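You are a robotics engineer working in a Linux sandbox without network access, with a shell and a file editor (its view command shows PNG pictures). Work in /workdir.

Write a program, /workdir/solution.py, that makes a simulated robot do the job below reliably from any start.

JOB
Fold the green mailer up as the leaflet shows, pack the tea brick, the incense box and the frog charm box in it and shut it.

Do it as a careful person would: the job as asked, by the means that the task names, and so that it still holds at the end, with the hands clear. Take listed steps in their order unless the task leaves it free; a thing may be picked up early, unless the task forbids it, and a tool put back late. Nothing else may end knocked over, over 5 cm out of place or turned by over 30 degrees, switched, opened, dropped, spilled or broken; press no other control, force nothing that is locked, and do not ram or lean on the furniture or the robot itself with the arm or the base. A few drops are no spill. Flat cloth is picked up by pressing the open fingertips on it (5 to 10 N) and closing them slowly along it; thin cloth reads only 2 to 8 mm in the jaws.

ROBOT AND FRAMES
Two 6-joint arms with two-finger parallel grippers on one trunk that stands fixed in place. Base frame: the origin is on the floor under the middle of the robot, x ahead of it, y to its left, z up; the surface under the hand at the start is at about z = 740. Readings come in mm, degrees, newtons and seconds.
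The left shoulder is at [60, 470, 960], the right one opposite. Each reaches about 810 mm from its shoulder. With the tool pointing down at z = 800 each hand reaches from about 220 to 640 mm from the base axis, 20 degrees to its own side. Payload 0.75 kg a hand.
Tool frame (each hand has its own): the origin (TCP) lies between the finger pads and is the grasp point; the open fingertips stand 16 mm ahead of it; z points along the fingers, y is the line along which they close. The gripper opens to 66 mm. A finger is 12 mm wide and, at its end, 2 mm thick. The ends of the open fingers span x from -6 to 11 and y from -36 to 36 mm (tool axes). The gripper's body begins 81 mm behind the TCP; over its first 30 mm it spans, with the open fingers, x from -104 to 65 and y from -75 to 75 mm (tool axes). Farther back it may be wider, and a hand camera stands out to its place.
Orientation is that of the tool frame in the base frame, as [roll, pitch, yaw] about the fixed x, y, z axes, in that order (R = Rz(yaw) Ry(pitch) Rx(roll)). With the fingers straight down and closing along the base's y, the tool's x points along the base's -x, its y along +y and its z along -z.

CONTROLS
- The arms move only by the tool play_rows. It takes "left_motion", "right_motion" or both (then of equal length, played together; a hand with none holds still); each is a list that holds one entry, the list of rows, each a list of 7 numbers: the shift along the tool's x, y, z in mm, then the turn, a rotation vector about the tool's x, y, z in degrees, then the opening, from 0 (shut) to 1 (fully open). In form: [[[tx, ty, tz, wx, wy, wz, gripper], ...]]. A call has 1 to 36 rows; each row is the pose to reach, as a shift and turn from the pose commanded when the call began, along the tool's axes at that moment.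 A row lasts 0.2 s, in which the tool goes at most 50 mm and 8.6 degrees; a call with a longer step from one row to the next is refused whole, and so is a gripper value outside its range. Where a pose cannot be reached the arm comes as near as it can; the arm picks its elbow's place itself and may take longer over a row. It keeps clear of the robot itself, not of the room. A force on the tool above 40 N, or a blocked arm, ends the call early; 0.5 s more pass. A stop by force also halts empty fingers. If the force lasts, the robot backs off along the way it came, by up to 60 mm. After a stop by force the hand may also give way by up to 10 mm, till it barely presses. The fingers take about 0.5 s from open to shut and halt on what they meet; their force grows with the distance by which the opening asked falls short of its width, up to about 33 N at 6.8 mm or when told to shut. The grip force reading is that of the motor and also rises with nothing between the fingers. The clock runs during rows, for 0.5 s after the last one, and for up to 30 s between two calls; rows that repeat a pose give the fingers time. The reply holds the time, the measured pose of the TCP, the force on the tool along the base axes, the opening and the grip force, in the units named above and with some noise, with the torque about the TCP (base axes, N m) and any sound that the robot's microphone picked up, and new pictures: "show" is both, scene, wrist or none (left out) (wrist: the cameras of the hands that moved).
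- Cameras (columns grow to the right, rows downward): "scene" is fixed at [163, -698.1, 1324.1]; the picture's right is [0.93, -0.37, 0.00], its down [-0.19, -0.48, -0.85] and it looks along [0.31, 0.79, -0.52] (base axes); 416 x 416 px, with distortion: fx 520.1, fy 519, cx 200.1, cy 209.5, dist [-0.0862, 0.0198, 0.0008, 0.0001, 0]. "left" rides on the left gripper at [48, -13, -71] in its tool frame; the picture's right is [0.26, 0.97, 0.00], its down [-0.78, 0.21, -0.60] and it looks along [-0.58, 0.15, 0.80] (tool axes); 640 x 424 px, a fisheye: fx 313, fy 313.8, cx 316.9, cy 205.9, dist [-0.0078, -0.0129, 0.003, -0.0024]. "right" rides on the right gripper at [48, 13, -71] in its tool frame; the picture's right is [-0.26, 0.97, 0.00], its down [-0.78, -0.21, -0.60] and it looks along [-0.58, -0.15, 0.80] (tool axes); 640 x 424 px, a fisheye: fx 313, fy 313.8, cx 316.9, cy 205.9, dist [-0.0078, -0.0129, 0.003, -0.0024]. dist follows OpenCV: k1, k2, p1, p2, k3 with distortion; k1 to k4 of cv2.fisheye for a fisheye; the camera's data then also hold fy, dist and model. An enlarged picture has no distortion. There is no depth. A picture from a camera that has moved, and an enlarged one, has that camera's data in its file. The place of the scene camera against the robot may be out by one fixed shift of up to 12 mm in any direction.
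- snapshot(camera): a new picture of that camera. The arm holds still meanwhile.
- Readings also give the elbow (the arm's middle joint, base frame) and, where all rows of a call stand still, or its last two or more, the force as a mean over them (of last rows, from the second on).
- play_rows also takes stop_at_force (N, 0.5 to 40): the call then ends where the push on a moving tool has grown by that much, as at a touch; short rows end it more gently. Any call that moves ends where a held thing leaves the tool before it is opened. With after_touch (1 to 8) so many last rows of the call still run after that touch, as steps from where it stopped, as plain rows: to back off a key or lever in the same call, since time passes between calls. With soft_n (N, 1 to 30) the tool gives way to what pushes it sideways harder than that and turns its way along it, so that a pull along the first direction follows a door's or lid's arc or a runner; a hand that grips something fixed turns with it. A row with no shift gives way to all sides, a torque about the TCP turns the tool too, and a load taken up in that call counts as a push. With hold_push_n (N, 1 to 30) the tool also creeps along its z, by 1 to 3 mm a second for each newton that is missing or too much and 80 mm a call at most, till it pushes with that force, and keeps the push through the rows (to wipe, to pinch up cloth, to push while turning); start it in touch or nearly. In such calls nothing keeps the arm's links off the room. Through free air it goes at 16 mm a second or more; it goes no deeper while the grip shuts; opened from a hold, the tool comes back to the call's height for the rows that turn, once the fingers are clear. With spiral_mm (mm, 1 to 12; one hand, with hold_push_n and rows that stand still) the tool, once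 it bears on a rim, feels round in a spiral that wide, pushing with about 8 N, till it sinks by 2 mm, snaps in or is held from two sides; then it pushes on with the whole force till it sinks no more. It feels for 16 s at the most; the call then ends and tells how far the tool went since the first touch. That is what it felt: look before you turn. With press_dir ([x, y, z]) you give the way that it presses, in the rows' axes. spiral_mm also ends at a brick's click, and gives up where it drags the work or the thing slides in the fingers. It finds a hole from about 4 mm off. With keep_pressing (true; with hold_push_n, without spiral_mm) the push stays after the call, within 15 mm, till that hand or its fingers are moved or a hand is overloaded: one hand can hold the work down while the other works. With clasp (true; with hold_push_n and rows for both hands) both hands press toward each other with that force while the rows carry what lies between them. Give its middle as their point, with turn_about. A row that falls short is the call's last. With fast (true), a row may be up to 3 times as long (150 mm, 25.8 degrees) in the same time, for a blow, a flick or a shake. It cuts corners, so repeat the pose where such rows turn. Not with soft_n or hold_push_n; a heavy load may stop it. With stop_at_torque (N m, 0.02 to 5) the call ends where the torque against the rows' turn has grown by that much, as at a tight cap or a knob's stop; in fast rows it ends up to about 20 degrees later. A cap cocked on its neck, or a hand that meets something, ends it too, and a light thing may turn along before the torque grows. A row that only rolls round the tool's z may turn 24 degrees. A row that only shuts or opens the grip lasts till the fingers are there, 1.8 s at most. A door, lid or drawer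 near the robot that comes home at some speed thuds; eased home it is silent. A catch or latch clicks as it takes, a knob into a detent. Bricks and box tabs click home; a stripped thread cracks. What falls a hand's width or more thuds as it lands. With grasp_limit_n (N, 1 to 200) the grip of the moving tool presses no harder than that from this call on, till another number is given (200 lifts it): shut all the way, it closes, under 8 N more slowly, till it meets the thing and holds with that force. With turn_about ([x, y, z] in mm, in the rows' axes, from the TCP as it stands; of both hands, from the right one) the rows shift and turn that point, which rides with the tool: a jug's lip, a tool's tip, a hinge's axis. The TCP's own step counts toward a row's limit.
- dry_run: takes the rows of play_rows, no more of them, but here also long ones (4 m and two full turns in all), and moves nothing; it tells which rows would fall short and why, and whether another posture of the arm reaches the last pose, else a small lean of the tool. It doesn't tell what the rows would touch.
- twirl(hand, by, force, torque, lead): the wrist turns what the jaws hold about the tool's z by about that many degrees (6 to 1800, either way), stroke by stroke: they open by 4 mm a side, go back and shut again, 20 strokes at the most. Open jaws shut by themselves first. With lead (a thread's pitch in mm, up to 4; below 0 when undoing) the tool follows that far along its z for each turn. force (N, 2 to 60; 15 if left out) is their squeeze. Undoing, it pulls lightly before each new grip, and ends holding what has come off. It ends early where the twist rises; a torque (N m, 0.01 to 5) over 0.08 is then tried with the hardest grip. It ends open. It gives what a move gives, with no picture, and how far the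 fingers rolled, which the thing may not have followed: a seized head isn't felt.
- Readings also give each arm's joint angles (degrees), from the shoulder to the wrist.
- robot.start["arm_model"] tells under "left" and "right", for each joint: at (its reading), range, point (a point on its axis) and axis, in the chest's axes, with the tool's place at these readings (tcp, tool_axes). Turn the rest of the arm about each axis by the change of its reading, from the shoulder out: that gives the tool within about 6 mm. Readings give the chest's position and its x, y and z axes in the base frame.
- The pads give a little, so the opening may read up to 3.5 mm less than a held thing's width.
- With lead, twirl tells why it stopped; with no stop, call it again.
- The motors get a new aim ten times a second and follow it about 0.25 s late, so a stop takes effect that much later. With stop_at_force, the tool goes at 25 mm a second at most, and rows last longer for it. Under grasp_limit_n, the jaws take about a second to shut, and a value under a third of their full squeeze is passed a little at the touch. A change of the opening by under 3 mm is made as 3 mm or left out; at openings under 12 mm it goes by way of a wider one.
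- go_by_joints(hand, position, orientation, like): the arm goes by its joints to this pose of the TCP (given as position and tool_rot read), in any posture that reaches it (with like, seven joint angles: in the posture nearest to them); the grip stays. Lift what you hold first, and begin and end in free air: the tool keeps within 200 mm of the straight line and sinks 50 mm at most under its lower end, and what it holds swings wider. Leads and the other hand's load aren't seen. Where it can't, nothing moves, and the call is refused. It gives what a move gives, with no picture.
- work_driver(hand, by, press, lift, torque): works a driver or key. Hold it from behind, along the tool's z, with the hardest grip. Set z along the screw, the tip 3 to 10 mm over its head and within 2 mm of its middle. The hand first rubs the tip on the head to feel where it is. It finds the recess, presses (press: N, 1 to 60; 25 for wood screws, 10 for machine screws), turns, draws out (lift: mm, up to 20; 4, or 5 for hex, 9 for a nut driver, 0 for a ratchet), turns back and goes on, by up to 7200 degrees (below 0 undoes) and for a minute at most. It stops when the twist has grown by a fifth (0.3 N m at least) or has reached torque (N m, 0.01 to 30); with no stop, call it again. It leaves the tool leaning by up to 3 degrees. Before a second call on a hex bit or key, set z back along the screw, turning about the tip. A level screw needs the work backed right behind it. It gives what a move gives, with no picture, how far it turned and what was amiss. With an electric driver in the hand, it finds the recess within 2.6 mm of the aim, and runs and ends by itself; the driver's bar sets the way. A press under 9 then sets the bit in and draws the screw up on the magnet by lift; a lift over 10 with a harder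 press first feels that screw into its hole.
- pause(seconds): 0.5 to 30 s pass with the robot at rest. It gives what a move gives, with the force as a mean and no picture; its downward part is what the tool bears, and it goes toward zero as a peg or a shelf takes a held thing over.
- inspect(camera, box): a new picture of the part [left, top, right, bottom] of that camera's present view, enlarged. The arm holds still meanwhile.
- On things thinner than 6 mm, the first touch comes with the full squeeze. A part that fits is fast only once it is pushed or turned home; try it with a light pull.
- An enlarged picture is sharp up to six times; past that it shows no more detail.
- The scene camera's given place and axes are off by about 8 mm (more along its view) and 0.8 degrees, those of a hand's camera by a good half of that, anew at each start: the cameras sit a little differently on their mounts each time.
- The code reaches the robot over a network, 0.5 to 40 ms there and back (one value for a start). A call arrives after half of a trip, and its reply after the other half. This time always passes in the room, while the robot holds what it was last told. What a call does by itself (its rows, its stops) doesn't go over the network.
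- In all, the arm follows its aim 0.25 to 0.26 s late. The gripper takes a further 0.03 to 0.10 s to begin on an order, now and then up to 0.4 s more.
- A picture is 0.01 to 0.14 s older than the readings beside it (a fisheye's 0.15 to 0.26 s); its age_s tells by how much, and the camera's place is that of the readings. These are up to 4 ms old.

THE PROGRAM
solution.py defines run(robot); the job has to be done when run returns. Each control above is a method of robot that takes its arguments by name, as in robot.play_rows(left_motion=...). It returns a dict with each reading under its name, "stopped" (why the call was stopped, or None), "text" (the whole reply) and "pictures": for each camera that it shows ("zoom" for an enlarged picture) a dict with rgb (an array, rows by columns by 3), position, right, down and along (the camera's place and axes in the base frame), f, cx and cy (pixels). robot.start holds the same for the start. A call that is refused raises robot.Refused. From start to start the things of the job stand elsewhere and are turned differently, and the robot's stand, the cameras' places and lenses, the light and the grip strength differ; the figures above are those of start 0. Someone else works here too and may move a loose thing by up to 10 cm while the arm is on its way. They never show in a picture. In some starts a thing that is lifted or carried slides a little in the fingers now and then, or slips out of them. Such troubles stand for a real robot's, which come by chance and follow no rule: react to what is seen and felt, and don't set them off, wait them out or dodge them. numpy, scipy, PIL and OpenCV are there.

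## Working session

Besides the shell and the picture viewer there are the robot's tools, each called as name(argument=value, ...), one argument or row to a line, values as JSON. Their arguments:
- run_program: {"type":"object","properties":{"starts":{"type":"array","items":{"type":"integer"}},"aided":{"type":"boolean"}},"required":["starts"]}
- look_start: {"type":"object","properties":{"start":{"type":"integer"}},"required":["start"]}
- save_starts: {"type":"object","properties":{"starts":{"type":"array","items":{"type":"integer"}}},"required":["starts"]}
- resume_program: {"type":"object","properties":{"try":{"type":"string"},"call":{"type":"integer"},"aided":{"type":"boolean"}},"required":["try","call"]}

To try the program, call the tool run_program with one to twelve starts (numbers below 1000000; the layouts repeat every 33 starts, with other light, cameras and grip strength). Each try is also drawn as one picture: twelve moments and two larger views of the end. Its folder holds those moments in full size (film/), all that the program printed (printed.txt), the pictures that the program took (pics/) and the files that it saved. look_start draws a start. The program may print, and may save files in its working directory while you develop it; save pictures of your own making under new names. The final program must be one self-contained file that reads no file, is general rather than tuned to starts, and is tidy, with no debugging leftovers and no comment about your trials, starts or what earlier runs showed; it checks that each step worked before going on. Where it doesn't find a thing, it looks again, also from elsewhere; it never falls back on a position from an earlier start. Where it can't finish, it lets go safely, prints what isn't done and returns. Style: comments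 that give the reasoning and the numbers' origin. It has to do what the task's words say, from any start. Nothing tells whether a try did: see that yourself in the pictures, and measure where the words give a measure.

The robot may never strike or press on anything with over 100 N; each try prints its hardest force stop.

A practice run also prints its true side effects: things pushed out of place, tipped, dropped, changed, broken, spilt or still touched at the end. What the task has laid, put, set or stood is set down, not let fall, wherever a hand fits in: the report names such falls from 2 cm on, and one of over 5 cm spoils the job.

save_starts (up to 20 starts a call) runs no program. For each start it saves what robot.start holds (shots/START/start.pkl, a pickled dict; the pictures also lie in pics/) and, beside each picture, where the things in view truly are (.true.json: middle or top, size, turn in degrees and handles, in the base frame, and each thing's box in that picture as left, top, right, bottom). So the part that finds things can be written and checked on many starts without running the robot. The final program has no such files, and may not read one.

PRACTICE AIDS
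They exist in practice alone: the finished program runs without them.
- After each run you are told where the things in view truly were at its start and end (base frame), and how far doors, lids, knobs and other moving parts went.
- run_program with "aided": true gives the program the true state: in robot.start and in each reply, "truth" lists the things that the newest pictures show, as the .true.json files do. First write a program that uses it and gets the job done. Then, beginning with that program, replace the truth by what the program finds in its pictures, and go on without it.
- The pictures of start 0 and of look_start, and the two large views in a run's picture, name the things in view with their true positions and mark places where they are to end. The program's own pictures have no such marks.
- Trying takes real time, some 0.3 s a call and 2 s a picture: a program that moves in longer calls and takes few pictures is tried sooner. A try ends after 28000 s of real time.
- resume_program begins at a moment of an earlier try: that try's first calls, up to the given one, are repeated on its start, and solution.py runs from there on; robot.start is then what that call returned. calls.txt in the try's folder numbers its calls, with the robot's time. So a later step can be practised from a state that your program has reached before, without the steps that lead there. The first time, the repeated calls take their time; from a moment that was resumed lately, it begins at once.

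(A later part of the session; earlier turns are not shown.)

resume_program(
  try="048_start22",
  call=177,
  aided=true,
)

```text
start 22: the program ran to its end; ended at 618 s after 93 calls; force stops 0; side effects: post box is still touched; picture: runs/049_start22/film.png
truly, at the start (base frame, mm): green mailer middle [340.0, 6.0, 741.0], turned -85.0 degrees; tea brick middle [444.0, 275.0, 748.0], turned 142.0 degrees; green mailer inside top [344.0, 7.0, 743.0], turned -85.0 degrees; incense box middle [358.0, -316.0, 748.0], turned 128.0 degrees; frog charm box middle [476.0, -252.0, 748.0], turned 73.0 degrees; green mailer left back ear middle [413.0, 120.0, 741.0], turned to 0.0 degrees (shut 90.0, open 0.0); green mailer left outer wall middle [329.0, 128.0, 741.0], turned to -0.0 degrees (shut 90.0, open 0.0); green mailer left wall top middle [326.0, 164.0, 741.0], turned to -0.0 degrees (shut 90.0, open 0.0); green mailer left inner wall middle [323.0, 200.0, 741.0], turned to -0.0 degrees (shut 90.0, open 0.0); green mailer left lid wing middle [496.0, 122.0, 741.0], turned to 0.0 degrees (shut 90.0, open 0.0); green mailer back wall middle [424.0, 14.0, 741.0], turned to -0.0 degrees (shut 90.0, open 0.0); green mailer left front ear middle [248.0, 106.0, 741.0], turned to -0.0 degrees (shut 90.0, open 0.0); green mailer lid middle [506.0, 21.0, 741.0], turned to -0.0 degrees (shut 90.0, open 0.0); green mailer front wall middle [257.0, -1.0, 741.0], turned to 0.0 degrees (shut 90.0, open 0.0); green mailer right inner wall middle [358.0, -188.0, 741.0], turned to -0.0 degrees (shut 90.0, open 0.0); green mailer tuck flap middle [584.0, 28.0, 741.0], turned to -0.0 degrees (shut 90.0, open 0.0)
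truly, at the end (base frame, mm): green mailer middle [385.0, 11.0, 741.0], turned -92.0 degrees; tea brick middle [444.0, 275.0, 748.0], turned 142.0 degrees; green mailer inside top [389.0, 11.0, 743.0], turned -92.0 degrees; incense box middle [358.0, -316.0, 748.0], turned 128.0 degrees; frog charm box middle [476.0, -252.0, 748.0], turned 73.0 degrees; green mailer back wall middle [456.0, 8.0, 769.0], turned to 53.3 degrees (shut 90.0, open 0.0); green mailer front wall middle [321.0, 14.0, 772.0], turned to 66.6 degrees (shut 90.0, open 0.0); green mailer left front ear middle [344.0, 106.0, 779.0], turned to 67.3 degrees (shut 90.0, open 0.0); green mailer left back ear middle [445.0, 108.0, 777.0], turned to 50.0 degrees (shut 90.0, open 0.0); green mailer left outer wall middle [390.0, 126.0, 762.0], turned to 38.3 degrees (shut 90.0, open 0.0); green mailer left inner wall middle [391.0, 170.0, 818.0], turned to 18.3 degrees (shut 90.0, open 0.0); green mailer right back ear middle [451.0, -99.0, 767.0], turned to -1.2 degrees (shut 90.0, open 0.0); green mailer right outer wall middle [380.0, -111.0, 742.0], turned to 0.3 degrees (shut 90.0, open 0.0); green mailer left lid wing middle [508.0, 108.0, 834.0], turned to 0.1 degrees (shut 90.0, open 0.0); green mailer right front ear middle [317.0, -94.0, 771.0], turned to -1.2 degrees (shut 90.0, open 0.0); green mailer lid middle [504.0, 6.0, 835.0], turned to 0.3 degrees (shut 90.0, open 0.0)
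truly, parts that move: green mailer left back ear turns from 90 (shut) to 0 (open) degrees: 0 at the start, -13.9 to 86.5 on the way, 50 at the end; green mailer left outer wall turns from 90 (shut) to 0 (open) degrees: -0 at the start, -0 to 86.2 on the way, 38.3 at the end; green mailer left wall top turns from 90 (shut) to 0 (open) degrees: -0 at the start, -0 to 21.4 on the way, 7.7 at the end; green mailer left inner wall turns from 90 (shut) to 0 (open) degrees: -0 at the start, -0 to 47.1 on the way, 18.3 at the end; green mailer left lid wing turns from 90 (shut) to 0 (open) degrees: 0 at the start, 0 to 0.1 on the way, 0.1 at the end; green mailer back wall turns from 90 (shut) to 0 (open) degrees: -0 at the start, -0 to 143 on the way, 53.3 at the end; green mailer left front ear turns from 90 (shut) to 0 (open) degrees: -0 at the start, -7.4 to 127.5 on the way, 67.3 at the end; green mailer lid turns from 90 (shut) to 0 (open) degrees: -0 at the start, -0 to 8.8 on the way, 0.3 at the end
m 382 4 -0 0 | 
   look (270, 0)
   pin (0, -40) [ 0.1  0.2 -1. ]
   press [-3. -6. 21.]
half at 59.5 127.9 49.4 miss 28.6 18.2 19.1 F 3 23 18 gap 0.0 24.5 | o 1.1 -2.3 -1.4 F -2 -6 27 | m 384.8 3.0 -2.0 0.0 front=75.5 back=70.4 BE+=20.5 T+=0.7 FE-=-1.3 BE-=-1.2
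in at 26.0 65.9 29.5 miss -1.1 1.8 -1.1 F -0 0 0 gap 0.0 25.2 | o 1.1 -2.4 -1.3 F -2 -7 26 | m 385.2 2.8 -2.7 0.0 front=75.5 back=60.9 FE+=-1.3 BE+=29.2 T+=0.7 FE-=-1.3 BE-=-1.2
in own -1,2,-1 oth 1,-2,-1 m 385 3 -3 0 | front=76 back=61 BE+=29
rest own -2,-1,-0 oth 1,-2,-1 m 385 3 -3 0 | front=76 back=61 BE+=29
   look (270, 0)
   pin (0, -40) [-0. -0. -1.]
   press [ 5.  6. 21.]
half at -33.5 112.3 27.9 miss -2.6 2.6 -2.4 F -2 3 -1 gap 0.0 25.4 | o 0.1 -0.3 -0.1 F 5 5 21 | m 386.0 4.6 -2.7 0.0 front=94.3 back=61.1 FE+=35.2 BE+=29.2 T+=0.7 FE-=-1.2 BE-=-1.2
in at -25.2 67.1 28.2 miss 1.9 3.1 -2.4 F -1 1 -1 gap 0.0 25.1 | o 0.1 -0.4 -0.1 F 4 4 21 | m 386.2 4.4 -2.7 0.0 front=68.3 back=61.1 FE+=127.5 BE+=29.2 T+=0.7 FE-=-1.2 BE-=-1.2
in own 2,3,-2 oth 0,-0,-0 m 386 4 -3 0 | front=68 back=61 FE+=128 BE+=29
rest own 0,-0,-1 oth 0,-0,-0 m 386 4 -3 0 | front=68 back=61 FE+=67 BE+=29
   pin (12, 10) [ 0.1  0.2 -1. ]
   press [ 3.  5. 26.]
   press [0. 1. 9.]
loaded at 18.4 206.3 3.8 miss -2.1 3.1 -0.6 F -3 13 16 gap 38.8 6.2 | o 0.4 -0.3 -0.6 F -1 -9 21 | m 387.4 6.2 -2.9 0.0 front=68.3 back=61.2 FE+=67.3 BE+=29.2 FE-=-1.2 BE-=-1.2
up at 13.1 162.3 59.4 miss -7.5 -1.6 -8.6 F -4 5 -2 gap 2.5 6.7 | o 0.2 -0.9 -0.5 F -1 -8 24 | m 387.2 5.2 -3.2 0.0 front=68.3 back=61.2 FE+=67.3 BE+=29.2 S+=14.6 T+=21.4 I+=44.7 BE-=-1.2
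rest own -0,1,2 oth 0,-1,-0 m 387 5 -3 0 | front=68 back=61 FE+=67 BE+=29 T+=6 I+=20
cam at 21.7 147.8 51.3 miss -0.3 1.4 0.1 F -3 3 -2 gap 46.6 0.4 | o 0.3 -0.8 -0.5 F 0 -1 24 | m 387.2 5.2 -3.2 0.0 front=68.3 back=61.2 FE+=67.3 BE+=29.1 S+=11.6 T+=19.2 I+=41.9 BE-=-1.2
pinched at 22.8 164.4 50.0 miss 0.8 -4.8 2.7 F 5 -6 0 gap 1.9 32.1 | o 0.1 -0.6 -0.4 F -0 1 24 | m 387.0 5.4 -3.1 0.0 front=68.3 back=61.2 FE+=67.3 BE+=29.1 S+=14.3 T+=19.0 I+=44.6 BE-=-1.2
   pin (12, 10) [ 0.1  0.2 -1. ]
   press [-2. -5. 22.]
pulled at 18.6 96.9 104.5 miss -3.4 6.6 -11.2 F -3 4 -13 gap 1.9 32.0 | o -2.3 0.1 -3.8 F -3 -3 26 | m 384.6 11.0 -2.2 0.0 front=66.6 back=42.5 FE+=87.7 BE+=86.5 S+=86.2 T+=2.4 I+=3.0 FE-=-1.2 BE-=-1.2
pulled own -3,7,-11 oth -2,0,-4 m 385 11 -2 0 | front=67 back=42 FE+=88 BE+=86 S+=86 T+=2 I+=3
rest own 0,2,2 oth -2,0,-4 m 385 11 -2 0 | front=67 back=53 FE+=67 BE+=50 S+=38 T+=8 I+=18
```

```bash
cd /workdir && dev/v.sh 4 360 'v*'
```

```text
(no output)
```

View /workdir/tmp/s.png

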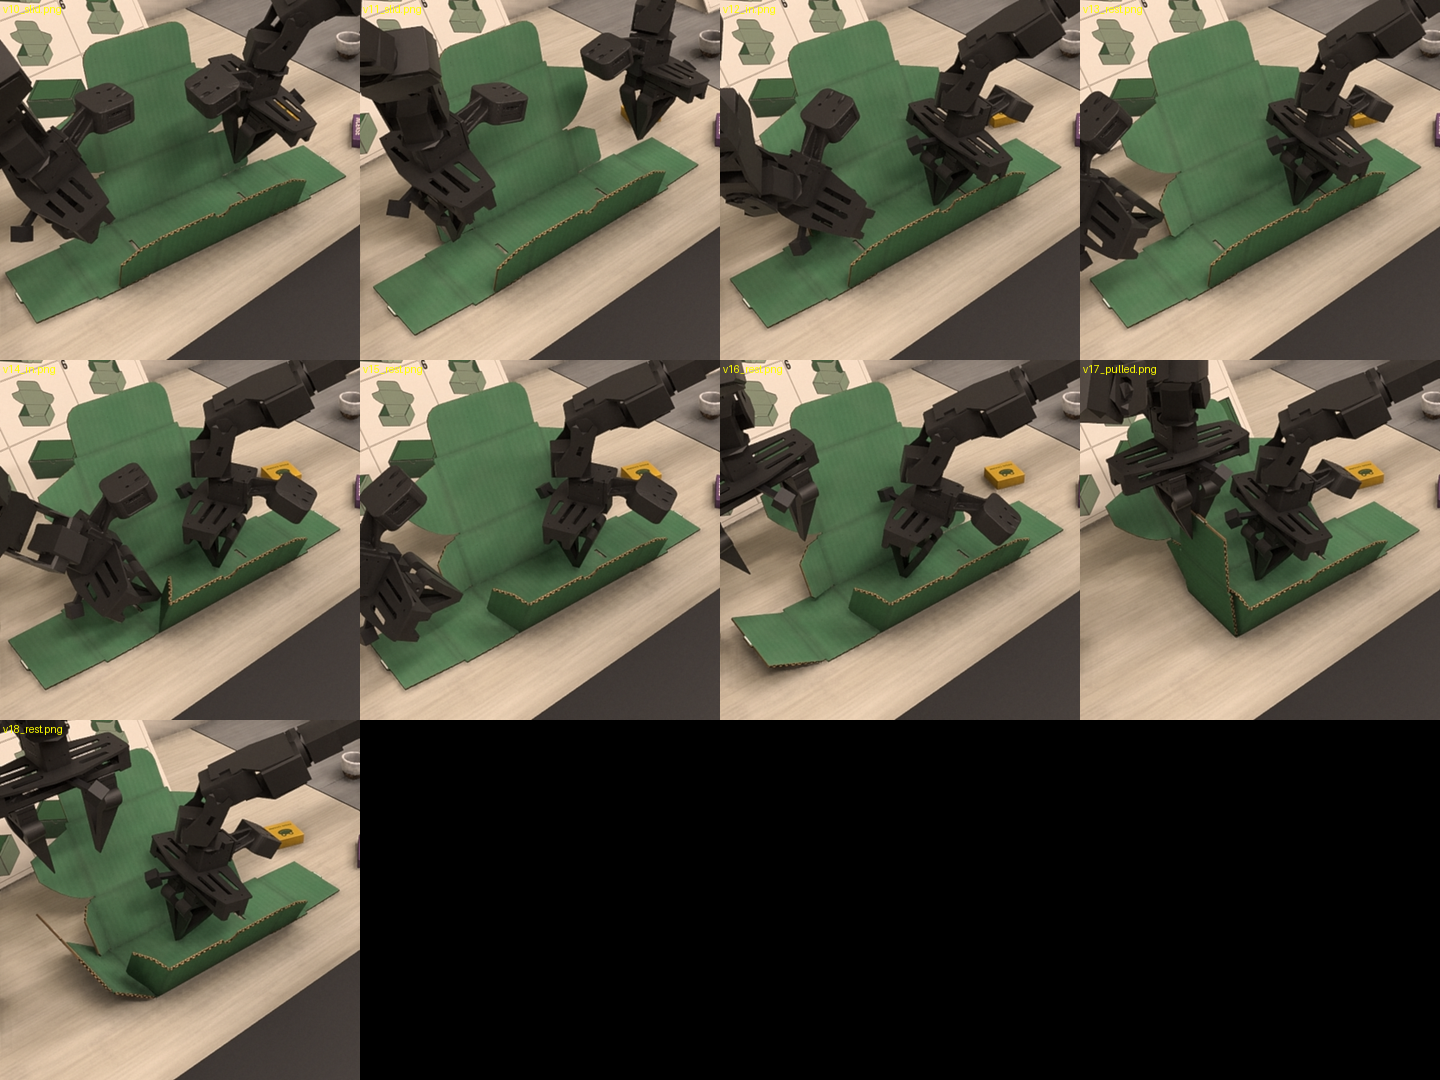

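```bash
cd /workdir && head -8 runs/049_start22/printed.txt | cut -c1-200; cat > tmp/j.py <<'E'
import sys
exec(open('/workdir/dev/env2.py').read())
L=load(sys.argv[1]); a0,a1=int(sys.argv[2]),int(sys.argv[3]); k=int(sys.argv[4]); nm='left' if k==1 else 'right'
for d in L:
    if a0<=d['n']<=a1 and d['control']=='play_rows':
        s=d['arm'][k]; print(d['n'],'q',s['q'].round(0),'q-sent',(s['q']-s['sent']).round(1),'F',d[nm+'_wrist_force'],d[nm+'_ft_torque'])
E
cat runs/049_start22/marks.txt; python3 tmp/j.py 049 200 222 1; python3 -c "
import pickle;s=pickle.load(open('/workdir/shots/14/start.pkl','rb'));print(s['arm_model']['left']['range'])"
```

```text
slid own -0,1,-0 oth 0,-0,1 m 381 5 -7 0 | front=76 back=70
slid own -1,1,1 oth 1,0,1 m 382 4 -0 0 | 
   look (270, 0)
   pin (0, -40) [ 0.1  0.2 -1. ]
   press [-3. -6. 21.]
half at 59.5 127.9 49.4 miss 28.6 18.2 19.1 F 3 23 18 gap 0.0 24.5 | o 1.1 -2.3 -1.4 F -2 -6 27 | m 384.8 3.0 -2.0 0.0 front=75.5 back=70.4 BE+=20.5 T+=0.7 FE-=-1.3 BE-=-1.2
in at 26.0 65.9 29.5 miss -1.1 1.8 -1.1 F -0 0 0 gap 0.0 25.2 | o 1.1 -2.4 -1.3 F -2 -7 26 | m 385.2 2.8 -2.7 0.0 front=75.5 back=60.9 FE+=-1.3 BE+=29.2 T+=0.7 FE-=-1.3 BE-=-1.2
in own -1,2,-1 oth 1,-2,-1 m 385 3 -3 0 | front=76 back=61 BE+=29
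square 197
ears 228
curl 250
side 270
200 q [ 25.  -5. 105.  -0.  65.   0.] q-sent [ 0.2  1.   0.2 -0.1  0.1  0.1] F [0.2, -0.5, 0.0] [0.0, 0.03, -0.01]
201 q [ 25.  -5. 105.  -0.  65.   0.] q-sent [ 0.2  1.   0.2 -0.1  0.   0.1] F [1.0, 0.1, -0.1] [-0.04, 0.04, -0.02]
202 q [ 25.  -5. 105.  -0.  65.   0.] q-sent [ 0.2  1.   0.2 -0.2  0.   0.2] F [0.8, -1.7, 0.7] [0.06, 0.08, -0.01]
203 q [ 25.  -5. 105.  -0.  65.   0.] q-sent [ 0.2  1.   0.2 -0.2 -0.   0.2] F [1.7, -0.3, 1.0] [0.03, 0.05, -0.03]
204 q [  19.   36.  104.   75.   53. -129.] q-sent [ 0.1  0.8  0.2 -0.5 -0.2  0.5] F [-1.7, 0.8, 0.1] [0.13, -0.05, 0.08]
205 q [  25.   38.  109.   93.   45. -139.] q-sent [-3.3 -0.9  0.1  0.5 -0.3  0.3] F [2.8, 22.5, 17.7] [-0.07, -0.02, 0.11]
207 q [  39.   37.  106.   88.   27. -120.] q-sent [-0.1  1.2  0.6  0.   0.  -0.2] F [-0.3, 0.4, 0.2] [-0.08, 0.06, -0.06]
210 q [  25.   31.  116.   86.   46. -135.] q-sent [ 0.3  1.1  0.3 -0.2 -0.2  0.2] F [-0.1, 0.0, -0.8] [-0.11, 0.01, -0.06]
213 q [  25.   31.  116.   86.   46. -135.] q-sent [ 0.2  1.1  0.2 -0.3 -0.2  0.2] F [0.8, -0.2, -1.2] [-0.09, 0.06, -0.07]
214 q [  25.   31.  116.   86.   46. -135.] q-sent [ 0.3  1.1  0.2 -0.3 -0.2  0.3] F [0.1, -0.5, -1.8] [-0.07, 0.01, -0.04]
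215 q [ 25.  -5. 105.   0.  65.  -0.] q-sent [-0.3  0.9  0.   0.1  0.5 -0.3] F [1.5, -0.3, 0.3] [0.03, 0.17, -0.01]
216 q [ 25.  -5. 105.   0.  65.  -0.] q-sent [-0.2  0.8  0.1  0.1  0.3 -0.3] F [0.8, -0.2, 1.3] [0.01, 0.06, 0.01]
217 q [ 25.  -5. 105.   0.  65.  -0.] q-sent [-0.2  0.8  0.1  0.1  0.3 -0.3] F [1.6, 0.3, 0.2] [0.03, 0.11, -0.05]
218 q [ 25.  -5. 105.   0.  65.  -0.] q-sent [-0.2  0.8  0.1  0.1  0.3 -0.3] F [0.7, 0.3, 0.8] [0.0, 0.1, 0.02]
219 q [ 25.  -5. 105.   0.  65.  -0.] q-sent [-0.2  0.8  0.1  0.1  0.3 -0.3] F [1.3, -0.1, 0.0] [0.01, 0.09, 0.0]
220 q [ 25.  -5. 105.   0.  65.  -0.] q-sent [-0.2  0.8  0.1  0.1  0.3 -0.3] F [1.0, 0.2, -0.2] [0.02, 0.08, 0.01]
221 q [ 26.  25. 131. -89. -49.  31.] q-sent [ 0.1  0.8 -0.5 -0.7  0.2  0.8] F [1.2, -1.0, -1.5] [0.13, -0.03, 0.11]
222 q [ 31.  37. 116. -90. -48.  35.] q-sent [-0.1  1.1  0.6 -0.4  0.2  0.3] F [-2.3, 2.7, -0.6] [0.09, -0.04, 0.0]
[[-175.0, 175.0], [-104.0, 70.0], [0.0, 0.0], [2.0, 178.0], [-175.0, 175.0], [-105.0, 126.0], [-175.0, 175.0]]
```

```bash
cd /workdir/src
python3 - <<'E'
s=open('g_fold.py').read()
a=s.index("    def choose("); b=s.index("    def rim(")
s=s[:a]+'''    def choose(self, arm, strokes, without=None):
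        """Of the named strokes, the one that leaves the arm most room: at its joints, from deck and table, and
        from what stands of the mailer, save the panels in `without`."""
        cloud = np.zeros((0, 3)) if without is None else self.mailer.cloud([self.key(name) for name in without])
        cloud = cloud[cloud[:, 2] > TABLE + 8]

        def room(stroke):
            ease, rows = self.rehearse(arm, stroke)
            for q, grip, _ in (rows or [])[::2]:
                points = hand_points(*arm.pose(q), grip)
                ease = min(ease, deck_distance(points) + 5, points[-len(BODY_POINTS):, 2].min() - TABLE + 10,
                           hand_distance(*arm.pose(q), grip, cloud) + 12)
            return ease
        scores = {stance: min(room(stroke), 32) - abs(stance[1]) / 5 for stance, stroke in strokes.items()}
        self.report('choose', max(scores, key=scores.get), max(scores.values()))
        return max(scores, key=scores.get)

'''+s[b:]
a=s.index("        def stroke_for(look):"); b=s.index("        push, leave = options[look]")
s=s[:a]+'''        def stroke_for(look):
            poses = []
            for angle in [-35, *steps(-35, top, 6)]:
                shape = {ear: angle, wall: np.interp(angle, (-10, 50), (self.fold(wall), 88))}
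                heading = np.interp(angle, (0, 70, top), (-25, 0, 12)) * way
                poses.append(Pose(self.spot(ear, vec(way * (WALL + 27), EAR + 33, -2), shape),
                                  rz(heading) @ upright(look, 0, np.interp(angle, (60, top), (55, 45)))))
            leave = poses[:-int((top - 50) / 6):-1]
            return [poses[0].moved(-60 * poses[0].axes[:, 2]), *poses], leave + [leave[-1].moved(vec(0, 40, 40))]
        options = {(look, 0): stroke_for(look) for look in range(0, 360, 30)}
        look = self.choose(arm, {look: a + b for look, (a, b) in options.items()}, ['front', 'back', ear])
'''+s[b:]
s=s.replace("        self.report('look', stance)\n","")
a=s.index("    def raise_back(")
s=s[:a]+'''    def roll(self):
        """Pushes the side wall up and its inner wall over and down, with one finger on each."""
        arm, inner = self.own, ('inner', 1)
        side, curl = self.fold(('side', 1)), self.fold(('top', 1)) + self.fold(inner)

        def tip(side, curl, reach):
            return self.spot(inner, vec(0, INNER + reach, -1.5), {('side', 1): side, ('top', 1): .4 * curl, inner: .6 * curl})

        def tool(lean):
            return turn(-12 * Y) @ upright(180, 0, lean)
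        rise = [finger_at(tip(side + k * (90 - side), curl + max(k, 0) * (55 - curl), 50), tool(42), Y, .9)
                for k in [-.3, *steps(-.3, 1, .1)]]
        rise = [rise[0].moved(vec(0, 25, 50)), *rise]
        over = []
        for curl in steps(55, 176, 5):
            point = tip(90, curl, np.interp(curl, (55, 100, 180), (50, 50, 44)))
            lean = np.interp(curl, (55, 110), (42, 0))
            opening = (SIDE + 2.5 - point[1]) / cos(lean) / 66
            over.append(finger_at(point, tool(lean), Y, min(opening, 1)))
        self.pin([(0, -60), (0, -110), (0, -140)], rise + over)
        self.approach(arm, rise + over)
        for k, part in enumerate((rise[1:], over[:8], over[8:16], over[16:], [over[-1].moved(grip=0)] * 3,
                     [over[-1].moved(grip=0, push=-15 * UP)] * 3)):
            self.go(arm, *part, speed=10)
            self.peek(k)
            self.report_view(f'roll{k}')
        self.mark('squeezed')
        self.go(arm, *[over[-1].moved(grip=.6)] * 3)
        self.report_view('open')

'''+s[a:]
s=s.replace("    def peek(self, tag):","    def mark(self, tag):\n        pass\n\n    def peek(self, tag):")
open('g_fold.py','w').write(s)
E
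cat > t3.py <<'E'
INNERF=Flap([('top',1),('inner',1)],('inner',1),(22,INNER_END))
H=[(12,10),(10,-20),(10,-50)]
def trial(b):
    if hasattr(b,'acc'): b.expect({'front':76,'back':70})
    b.fold_ear('back',138); b.fold_ear('front',138); b.mark('ears')
    b.scoop(INNERF,70,H,9); b.mark('curl'); b.locate()
    b.lift_by(INNERF,('side',1),90,[H,H],0); b.mark('side'); b.locate()
    b.roll()
E
M=385,0,0 python3 dry.py t3.py 2>&1 | grep -v '^ *File\|\^'; ST=049/square ./mk.sh t3.py
```

```text
   pin (0, -40) [ 0.1  0.2 -1. ]
in         left ease/deck/hand/table [ 26 139  50  17] right ease/deck/hand/table [ 41 119  50  75]
rest       left ease/deck/hand/table [ 26 139  50  28]
   pin (0, -40) [ 0.1  0.2 -1. ]
in         right ease/deck/hand/table [ 41 119  50  75] left ease/deck/hand/table [ 1 12 50 20]
rest       left ease/deck/hand/table [ 42 104  50  28]
   pin (12, 10) [ 0.1  0.2 -1. ]
rest       right ease/deck/hand/table [32 92 50 75] left ease/deck/hand/table [  1 110  44  78]
   pin (12, 10) [ 0.1  0.2 -1. ]
pulled     left ease/deck/hand/table [ 34 151  10  67] right ease/deck/hand/table [32 87 32 71]
rest       left ease/deck/hand/table [ 48 187  10 186]
Traceback (most recent call last):
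Trouble: the left hand cannot make its stroke049_start22 ['square 197']
```

```bash
cd /workdir/src && cat > t4.py <<'E'
def trial(b):
    for yaw in (0,-20,20):
      b.mailer=Mailer(385,0,yaw)
      for look,fw in ((180,0),(180,12),(180,25),(0,25),(0,35)):
        o=[]
        for lean,at in ((42,(0,170,100)),(42,(0,65,85)),(20,(0,60,70)),(0,(0,80,25))):
            ps=b.own.postures(*b.to_base(Pose(at,turn(-fw*Y)@upright(look,0,lean))))
            o.append(' / '.join(' '.join('%d'%x for x in q[3:]) for q in ps))
        print(yaw,look,fw,' | '.join(o))
E
python3 dry.py t4.py 2>&1 | grep -v '^ *File\|\^'
```

```text
0 180 0 64 41 155 / -115 -41 -24 | 64 35 167 / -115 -35 -12 | 20 43 -146 / -159 -43 33 | 0 58 -129
0 180 12 79 31 135 / -100 -31 -44 | 79 23 147 / -100 -23 -32 | 7 29 -137 / -172 -29 42 | -13 47 -116 / 166 -47 63
0 180 25 110 25 99 / -69 -25 -80 | 120 16 100 / -59 -16 -79 | -25 17 -107 / 154 -17 72 | -34 39 -95 / 145 -39 84
0 0 25 107 25 -78 / -72 -25 101 | 116 16 -75 / -63 -16 104 | -23 18 69 / 156 -18 -110 | -34 40 83 / 145 -40 -96
0 0 35 135 27 -110 / -44 -27 69 | 156 19 -119 / -23 -19 60 | -69 17 114 / 110 -17 -65 | -53 39 103 / 126 -39 -76
-20 180 0 48 63 155 / -131 -63 -24 | 51 55 163 / -128 -55 -16 | 22 56 -168 / -157 -56 11 | 0 62 -151
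-20 180 12 56 52 140 / -123 -52 -39 | 60 43 147 / -119 -43 -32 | 21 38 -171 / -158 -38 8 | -8 44 -143 / 171 -44 36
-20 180 25 71 43 117 / -108 -43 -62 | 79 33 121 / -100 -33 -58 | -158 -18 4 | -29 29 -122 / 150 -29 57
-20 0 25 70 44 -60 / -109 -44 119 | 77 34 -56 / -102 -34 123 | 21 20 4 | -27 29 55 / 152 -29 -124
-20 0 35 86 40 -82 / -93 -40 97 | 98 30 -83 / -81 -30 96 | 26 4 -2 | -58 23 87 / 121 -23 -92
20 180 0 98 20 147 / -81 -20 -32 | 85 14 168 / -94 -14 -11 | 10 35 -116 / -169 -35 63 | 0 56 -106
20 180 12 142 12 100 / -37 -12 -79 | 143 5 105 / -36 -5 -74 | -12 29 -95 / 167 -29 84 | -14 52 -92 / 165 -52 87
20 180 25 -162 19 43 / 17 -19 -136 | -137 14 22 / 42 -14 -157 | -42 30 -67 / 137 -30 112 | -31 52 -76 / 148 -52 103
20 0 25 -164 18 -135 / 15 -18 44 | -138 13 -157 / 41 -13 22 | -42 30 110 / 137 -30 -69 | -31 52 102 / 148 -52 -77
20 0 35 -147 29 -153 / 32 -29 26 | -130 24 -168 / 49 -24 11 | -60 35 127 / 119 -35 -52 | -43 56 114 / 136 -56 -65
cpu 0
```

```bash
cd /workdir/src && python3 - <<'E'
s=open('g_fold.py').read()
a=s.index("        rise = [finger_at(tip(side + k"); b=s.index("        self.pin([(0, -60), (0, -110), (0, -140)], rise + over)")
s=s[:a]+'''        rise = [finger_at(tip(side + k * (90 - side), curl + max(k, 0) * (50 - curl), 40) + 10 * (1 - k) * Y, tool(22), Y)
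                for k in [-.25, *steps(-.25, 1, .1)]]
        rise = [rise[0].moved(vec(0, 15, 50)), *rise]
        over = []
        for curl in steps(50, 176, 5):
            point = tip(90, curl, np.interp(curl, (50, 100, 140, 180), (40, 36, 40, 44)))
            lean = np.interp(curl, (80, 125), (22, 0))
            outside = SIDE + np.interp(curl, (85, 115), (25, 2.5))
            over.append(finger_at(point, tool(lean), Y, min((outside - point[1]) / cos(lean) / 66, 1)))
'''+s[b:]
open('g_fold.py','w').write(s)
E
M=385,0,0 python3 dry.py t3.py 2>&1 | grep -v '^ *File\|\^' | tail -9; ST=049/square ./mk.sh t3.py
```

```text
pulled     left ease/deck/hand/table [ 34 151  10  67] right ease/deck/hand/table [32 87 32 71]
rest       left ease/deck/hand/table [ 48 187  10 186]
Traceback (most recent call last):
Trouble: the left hand cannot make its stroke049_start22 ['square 197']
```

resume_program(
  try="049_start22",
  call=197,
  aided=true,
)

```text
start 22: the program ran to its end; ended at 621 s after 75 calls; force stops 0; side effects: post box is still touched; picture: runs/050_start22/film.png
truly, at the start (base frame, mm): green mailer middle [340.0, 6.0, 741.0], turned -85.0 degrees; tea brick middle [444.0, 275.0, 748.0], turned 142.0 degrees; green mailer inside top [344.0, 7.0, 743.0], turned -85.0 degrees; incense box middle [358.0, -316.0, 748.0], turned 128.0 degrees; frog charm box middle [476.0, -252.0, 748.0], turned 73.0 degrees; green mailer left back ear middle [413.0, 120.0, 741.0], turned to 0.0 degrees (shut 90.0, open 0.0); green mailer left outer wall middle [329.0, 128.0, 741.0], turned to -0.0 degrees (shut 90.0, open 0.0); green mailer left wall top middle [326.0, 164.0, 741.0], turned to -0.0 degrees (shut 90.0, open 0.0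); green mailer left inner wall middle [323.0, 200.0, 741.0], turned to -0.0 degrees (shut 90.0, open 0.0); green mailer left lid wing middle [496.0, 122.0, 741.0], turned to 0.0 degrees (shut 90.0, open 0.0); green mailer back wall middle [424.0, 14.0, 741.0], turned to -0.0 degrees (shut 90.0, open 0.0); green mailer left front ear middle [248.0, 106.0, 741.0], turned to -0.0 degrees (shut 90.0, open 0.0); green mailer lid middle [506.0, 21.0, 741.0], turned to -0.0 degrees (shut 90.0, open 0.0); green mailer front wall middle [257.0, -1.0, 741.0], turned to 0.0 degrees (shut 90.0, open 0.0); green mailer right inner wall middle [358.0, -188.0, 741.0], turned to -0.0 degrees (shut 90.0, open 0.0); green mailer tuck flap middle [584.0, 28.0, 741.0], turned to -0.0 degrees (shut 90.0, open 0.0)
truly, at the end (base frame, mm): green mailer middle [380.0, 14.0, 741.0], turned -89.0 degrees; tea brick middle [444.0, 275.0, 748.0], turned 142.0 degrees; green mailer inside top [384.0, 14.0, 743.0], turned -89.0 degrees; incense box middle [358.0, -316.0, 748.0], turned 128.0 degrees; frog charm box middle [476.0, -252.0, 748.0], turned 73.0 degrees; green mailer back wall middle [445.0, 15.0, 772.0], turned to 64.9 degrees (shut 90.0, open 0.0); green mailer front wall middle [317.0, 12.0, 772.0], turned to 67.0 degrees (shut 90.0, open 0.0); green mailer left back ear middle [423.0, 109.0, 779.0], turned to 66.9 degrees (shut 90.0, open 0.0); green mailer left front ear middle [334.0, 106.0, 779.0], turned to 68.2 degrees (shut 90.0, open 0.0); green mailer left lid wing middle [477.0, 118.0, 846.0], turned to 0.1 degrees (shut 90.0, open 0.0); green mailer left inner wall middle [376.0, 168.0, 822.0], turned to 14.1 degrees (shut 90.0, open 0.0); green mailer left outer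 wall middle [377.0, 127.0, 764.0], turned to 41.5 degrees (shut 90.0, open 0.0); green mailer right outer wall middle [383.0, -108.0, 742.0], turned to 0.4 degrees (shut 90.0, open 0.0); green mailer right back ear middle [447.0, -92.0, 770.0], turned to -1.2 degrees (shut 90.0, open 0.0); green mailer right front ear middle [319.0, -95.0, 771.0], turned to -1.2 degrees (shut 90.0, open 0.0); green mailer lid middle [480.0, 16.0, 847.0], turned to 0.3 degrees (shut 90.0, open 0.0)
truly, parts that move: green mailer left back ear turns from 90 (shut) to 0 (open) degrees: 0 at the start, -1.2 to 126 on the way, 66.9 at the end; green mailer left outer wall turns from 90 (shut) to 0 (open) degrees: -0 at the start, -0 to 85.4 on the way, 41.5 at the end; green mailer left wall top turns from 90 (shut) to 0 (open) degrees: -0 at the start, -0 to 29.7 on the way, 11.1 at the end; green mailer left inner wall turns from 90 (shut) to 0 (open) degrees: -0 at the start, -0 to 34.9 on the way, 14.1 at the end; green mailer left lid wing turns from 90 (shut) to 0 (open) degrees: 0 at the start, 0 to 0.1 on the way, 0.1 at the end; green mailer back wall turns from 90 (shut) to 0 (open) degrees: -0 at the start, -0 to 80 on the way, 64.9 at the end; green mailer left front ear turns from 90 (shut) to 0 (open) degrees: -0 at the start, -1.3 to 129.7 on the way, 68.2 at the end; green mailer lid turns from 90 (shut) to 0 (open) degrees: -0 at the start, -0 to 1.2 on the way, 0.3 at the end
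7 FE-=-1.3 BE-=-1.2
in at 25.2 66.0 28.0 miss -1.5 3.3 -1.4 F -1 2 -1 gap 0.0 25.2 | o -0.1 -0.4 -2.2 F -3 -6 23 | m 381.8 4.0 -0.0 0.0 front=75.5 back=66.8 FE+=-1.3 BE+=126.0 T+=0.7 FE-=-1.3 BE-=-1.2
in own -2,3,-1 oth -0,-0,-2 m 382 4 -0 0 | front=76 back=67 BE+=126
rest own -1,-2,0 oth -0,-0,-2 m 382 4 -0 0 | front=76 back=67 BE+=67
   choose (300, 0) 17.0
   pin (0, -40) [-0. -0. -1.]
   press [ 5.  4. 20.]
half at -36.2 112.1 28.0 miss -3.7 0.6 -1.7 F -2 1 1 gap 0.0 25.0 | o 0.1 -0.4 -0.1 F 3 3 20 | m 382.6 5.6 -0.3 0.0 front=92.7 back=66.7 FE+=35.8 BE+=66.8 T+=0.7 FE-=-1.2 BE-=-1.2
in at -27.1 65.4 27.2 miss -0.4 2.7 -2.2 F -1 1 2 gap 0.0 25.4 | o 0.1 -0.4 -0.1 F 3 1 20 | m 382.6 5.6 -0.3 0.0 front=68.9 back=66.7 FE+=129.7 BE+=66.8 T+=0.7 FE-=-1.2 BE-=-1.2
in own -0,3,-2 oth 0,-0,-0 m 383 6 -0 0 | front=69 back=67 FE+=130 BE+=67
rest own 0,-0,-2 oth 0,-0,-0 m 383 6 -0 0 | front=69 back=67 FE+=68 BE+=67
   choose (90, 0) 32.0
   pin (12, 10) [ 0.1  0.2 -1. ]
   press [ 5.  5. 31.]
   press [ 2. -1.  6.]
loaded at 21.2 207.0 3.7 miss -1.3 4.1 -0.5 F -3 14 8 gap 37.3 5.3 | o 0.2 -1.0 -1.7 F 2 -6 27 | m 382.8 6.4 -0.1 0.0 front=68.9 back=66.7 FE+=68.2 BE+=66.8 FE-=-1.2 BE-=-1.2
up at 16.5 160.2 61.2 miss -6.1 2.0 -8.9 F -3 5 -1 gap 2.3 13.1 | o 0.0 -1.1 -1.6 F 3 -3 27 | m 382.8 6.0 -0.4 0.0 front=68.9 back=66.7 FE+=68.2 BE+=66.8 S+=17.6 T+=29.7 I+=34.5 BE-=-1.2
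rest own 0,-1,2 oth 0,-1,-2 m 383 6 -0 0 | front=69 back=67 FE+=68 BE+=67 T+=10 I+=14
   choose (-90, 0) 32.0
cam at 22.1 146.8 53.4 miss 0.1 1.9 0.4 F -0 2 0 gap 45.2 0.5 | o -0.0 -1.1 -1.6 F 1 2 26 | m 382.6 6.0 -0.2 0.0 front=68.9 back=66.7 FE+=68.2 BE+=66.8 S+=13.3 T+=27.4 I+=31.9 BE-=-1.2
pinched at 22.5 161.9 50.1 miss 0.5 -6.4 2.5 F 5 -10 -1 gap 2.0 32.2 | o -0.4 -0.7 -1.6 F 0 2 27 | m 382.4 6.2 -0.2 0.0 front=68.9 back=66.7 FE+=68.2 BE+=66.8 S+=17.6 T+=26.6 I+=32.6 BE-=-1.2
   pin (12, 10) [ 0.4  0.2 -0.9]
   press [ 4.  6. 27.]
pulled at 19.1 99.6 100.9 miss -2.9 8.0 -14.8 F -1 2 -14 gap 1.9 31.9 | o -2.0 1.4 -0.3 F -1 1 27 | m 381.4 14.0 1.0 0.0 front=67.0 back=64.9 FE+=87.3 BE+=87.2 S+=85.4 T+=3.4 I+=2.8 BE-=-1.2
pulled own -3,8,-15 oth -2,1,-0 m 381 14 1 0 | front=67 back=65 FE+=87 BE+=87 S+=85 T+=3 I+=3
rest own 0,-0,1 oth -3,1,-1 m 380 14 1 0 | front=67 back=65 FE+=68 BE+=67 S+=42 T+=11 I+=14
FAIL 271 Trouble('the left hand cannot make its stroke') ['trial:1192', 'roll:1064', 'pin:807', 'sweep:719']
ERR own 0,-0,1 oth -3,1,-1 m 380 14 1 0 | front=67 back=65 FE+=68 BE+=67 S+=42 I+=14
```

```bash
cd /workdir/src && python3 - <<'E'
s=open('g_fold.py').read()
a=s.index("    def roll(")
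s=s[:a]+'''    def raise_side(self):
        """Pushes the side's three panels up by their end, till the outer wall has swept the ears in."""
        keys = [('side', 1), ('top', 1), ('inner', 1)]
        flap, now = Flap(keys, ('inner', 1), (22, INNER_END)), vec(*map(self.fold, keys))
        path = [now + k * (vec(90, 25, 25) - now) * [k, 1, 1] for k in [0, *steps(0, 1, .04)]]

        def stroke(stance):
            poses = []
            for folds in path:
                lean = np.interp(sum(folds), (40, 140), (24, 15))
                tip = self.spot(flap.panel, vec(*flap.edge, 0), dict(zip(keys, folds)))
                tip = tip - 26 * flap.along(max(90 - lean, sum(folds)))
                poses.append(finger_at(np.maximum(tip, (-99, 0, 7)), flap.tool(stance, lean), -Y, np.interp(sum(folds), (90, 120), (1, .5))))
            start = poses[0].moved(12 * Y)
            away = poses[len(poses) * 6 // 10].moved(15 * Y)
            return [[start.moved(50 * UP), start, *poses[:14]], poses[14:], poses[:len(poses) * 6 // 10:-1] + [away, away.moved(60 * UP)]]
        strokes = {stance: stroke(stance) for stance in itertools.product((90, -90), (0, 12, -12, 24, -24))}
        parts = strokes[self.choose(self.own, {stance: sum(parts, []) for stance, parts in strokes.items()}, ['front', 'back', ('front ear', 1), ('back ear', 1), *keys])]
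        self.pin([(12, 10), (10, -20), (10, -50)], sum(parts, []), [dict(zip(keys, path[-1]))])
        self.approach(self.own, sum(parts, []))
        for part in parts:
            self.go(self.own, *part, speed=12)
            self.peek('part')
        self.expect(dict(zip(keys, (43, 12, 12))))

'''+s[a:]
s=s.replace("+ 10 * (1 - k) * Y, tool(22), Y)","+ 14 * (1 - k) * Y,\n                          tool(10 + 10 * max(k, 0)), Y)").replace("(80, 125), (22, 0))","(80, 125), (20, 0))")
open('g_fold.py','w').write(s)
E
cat > t3.py <<'E'
def trial(b):
    if hasattr(b,'acc'): b.expect({'front':69,'back':67,('front ear',1):68,('back ear',1):68,('top',1):10,('inner',1):14})
    b.locate()
    b.raise_side(); b.mark('side'); b.locate()
    b.roll()
E
M=385,0,0 python3 dry.py t3.py 2>&1 | grep -v '^ *File\|\^' | tail -12; ST=050/curl ./mk.sh t3.py
```

```text
   pin (10, -20) [ 0.2  0.4 -0.9]
   pin (0, -60) [ 0.2  0.1 -1. ]
roll0      left ease/deck/hand/table [ 2 77 25 62] right ease/deck/hand/table [24 78 50 56]
roll1      left ease/deck/hand/table [ 29  77  50 121]
roll2      left ease/deck/hand/table [ 35  71  21 125]
roll3      left ease/deck/hand/table [ 46  66  11 104]
roll4      left ease/deck/hand/table [ 46  66  16 104]
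roll5      left ease/deck/hand/table [ 46  66  16 104]
open       left ease/deck/hand/table [ 46  66  16 104]
cpu 3050_start22 ['curl 250']
```

```bash
cd /workdir; ls; ls src; wc -l src/*.py; cat src/mk.sh; cat src/t3.py
```

```text
__pycache__
dev
pics
runs
shots
solution.py
src
start0
tmp
a_math.py
b_arm.py
c_card.py
d_see.py
dry.py
e_move.py
f_job.py
g_fold.py
mk.sh
t1.py
t2.py
t3.py
t4.py
z_dev.py
   70 src/a_math.py
  154 src/b_arm.py
  116 src/c_card.py
  174 src/d_see.py
   29 src/dry.py
  225 src/e_move.py
   29 src/f_job.py
  371 src/g_fold.py
    4 src/t1.py
    8 src/t2.py
    5 src/t3.py
    9 src/t4.py
   70 src/z_dev.py
 1264 total
#!/bin/bash
# mk.sh trial.py  (ST=run/name embeds the marked states of those runs);  mk.sh alone builds the final program
cd /workdir/src; cat [a-y]_*.py > ../solution.py
if [ -n "$1" ]; then
  if [ -n "$ST" ]; then python3 - >> ../solution.py <<PY
import glob,sys,os
run,name='$ST'.split('/'); F=[f for r in run.split(',') for f in sorted(glob.glob(f'/workdir/runs/{r}*/state_{name}.pkl'))]
print('STATE=',[open(f,'rb').read() for f in F])
for f in F: d=os.path.dirname(f); print(os.path.basename(d),[l.strip() for l in open(d+'/marks.txt') if l.split()[0]==name],file=sys.stderr)
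PY
  fi
  cat z_dev.py "$@" >> ../solution.py
fi
python3 -m py_compile ../solution.py
def trial(b):
    if hasattr(b,'acc'): b.expect({'front':69,'back':67,('front ear',1):68,('back ear',1):68,('top',1):10,('inner',1):14})
    b.locate()
    b.raise_side(); b.mark('side'); b.locate()
    b.roll()
```

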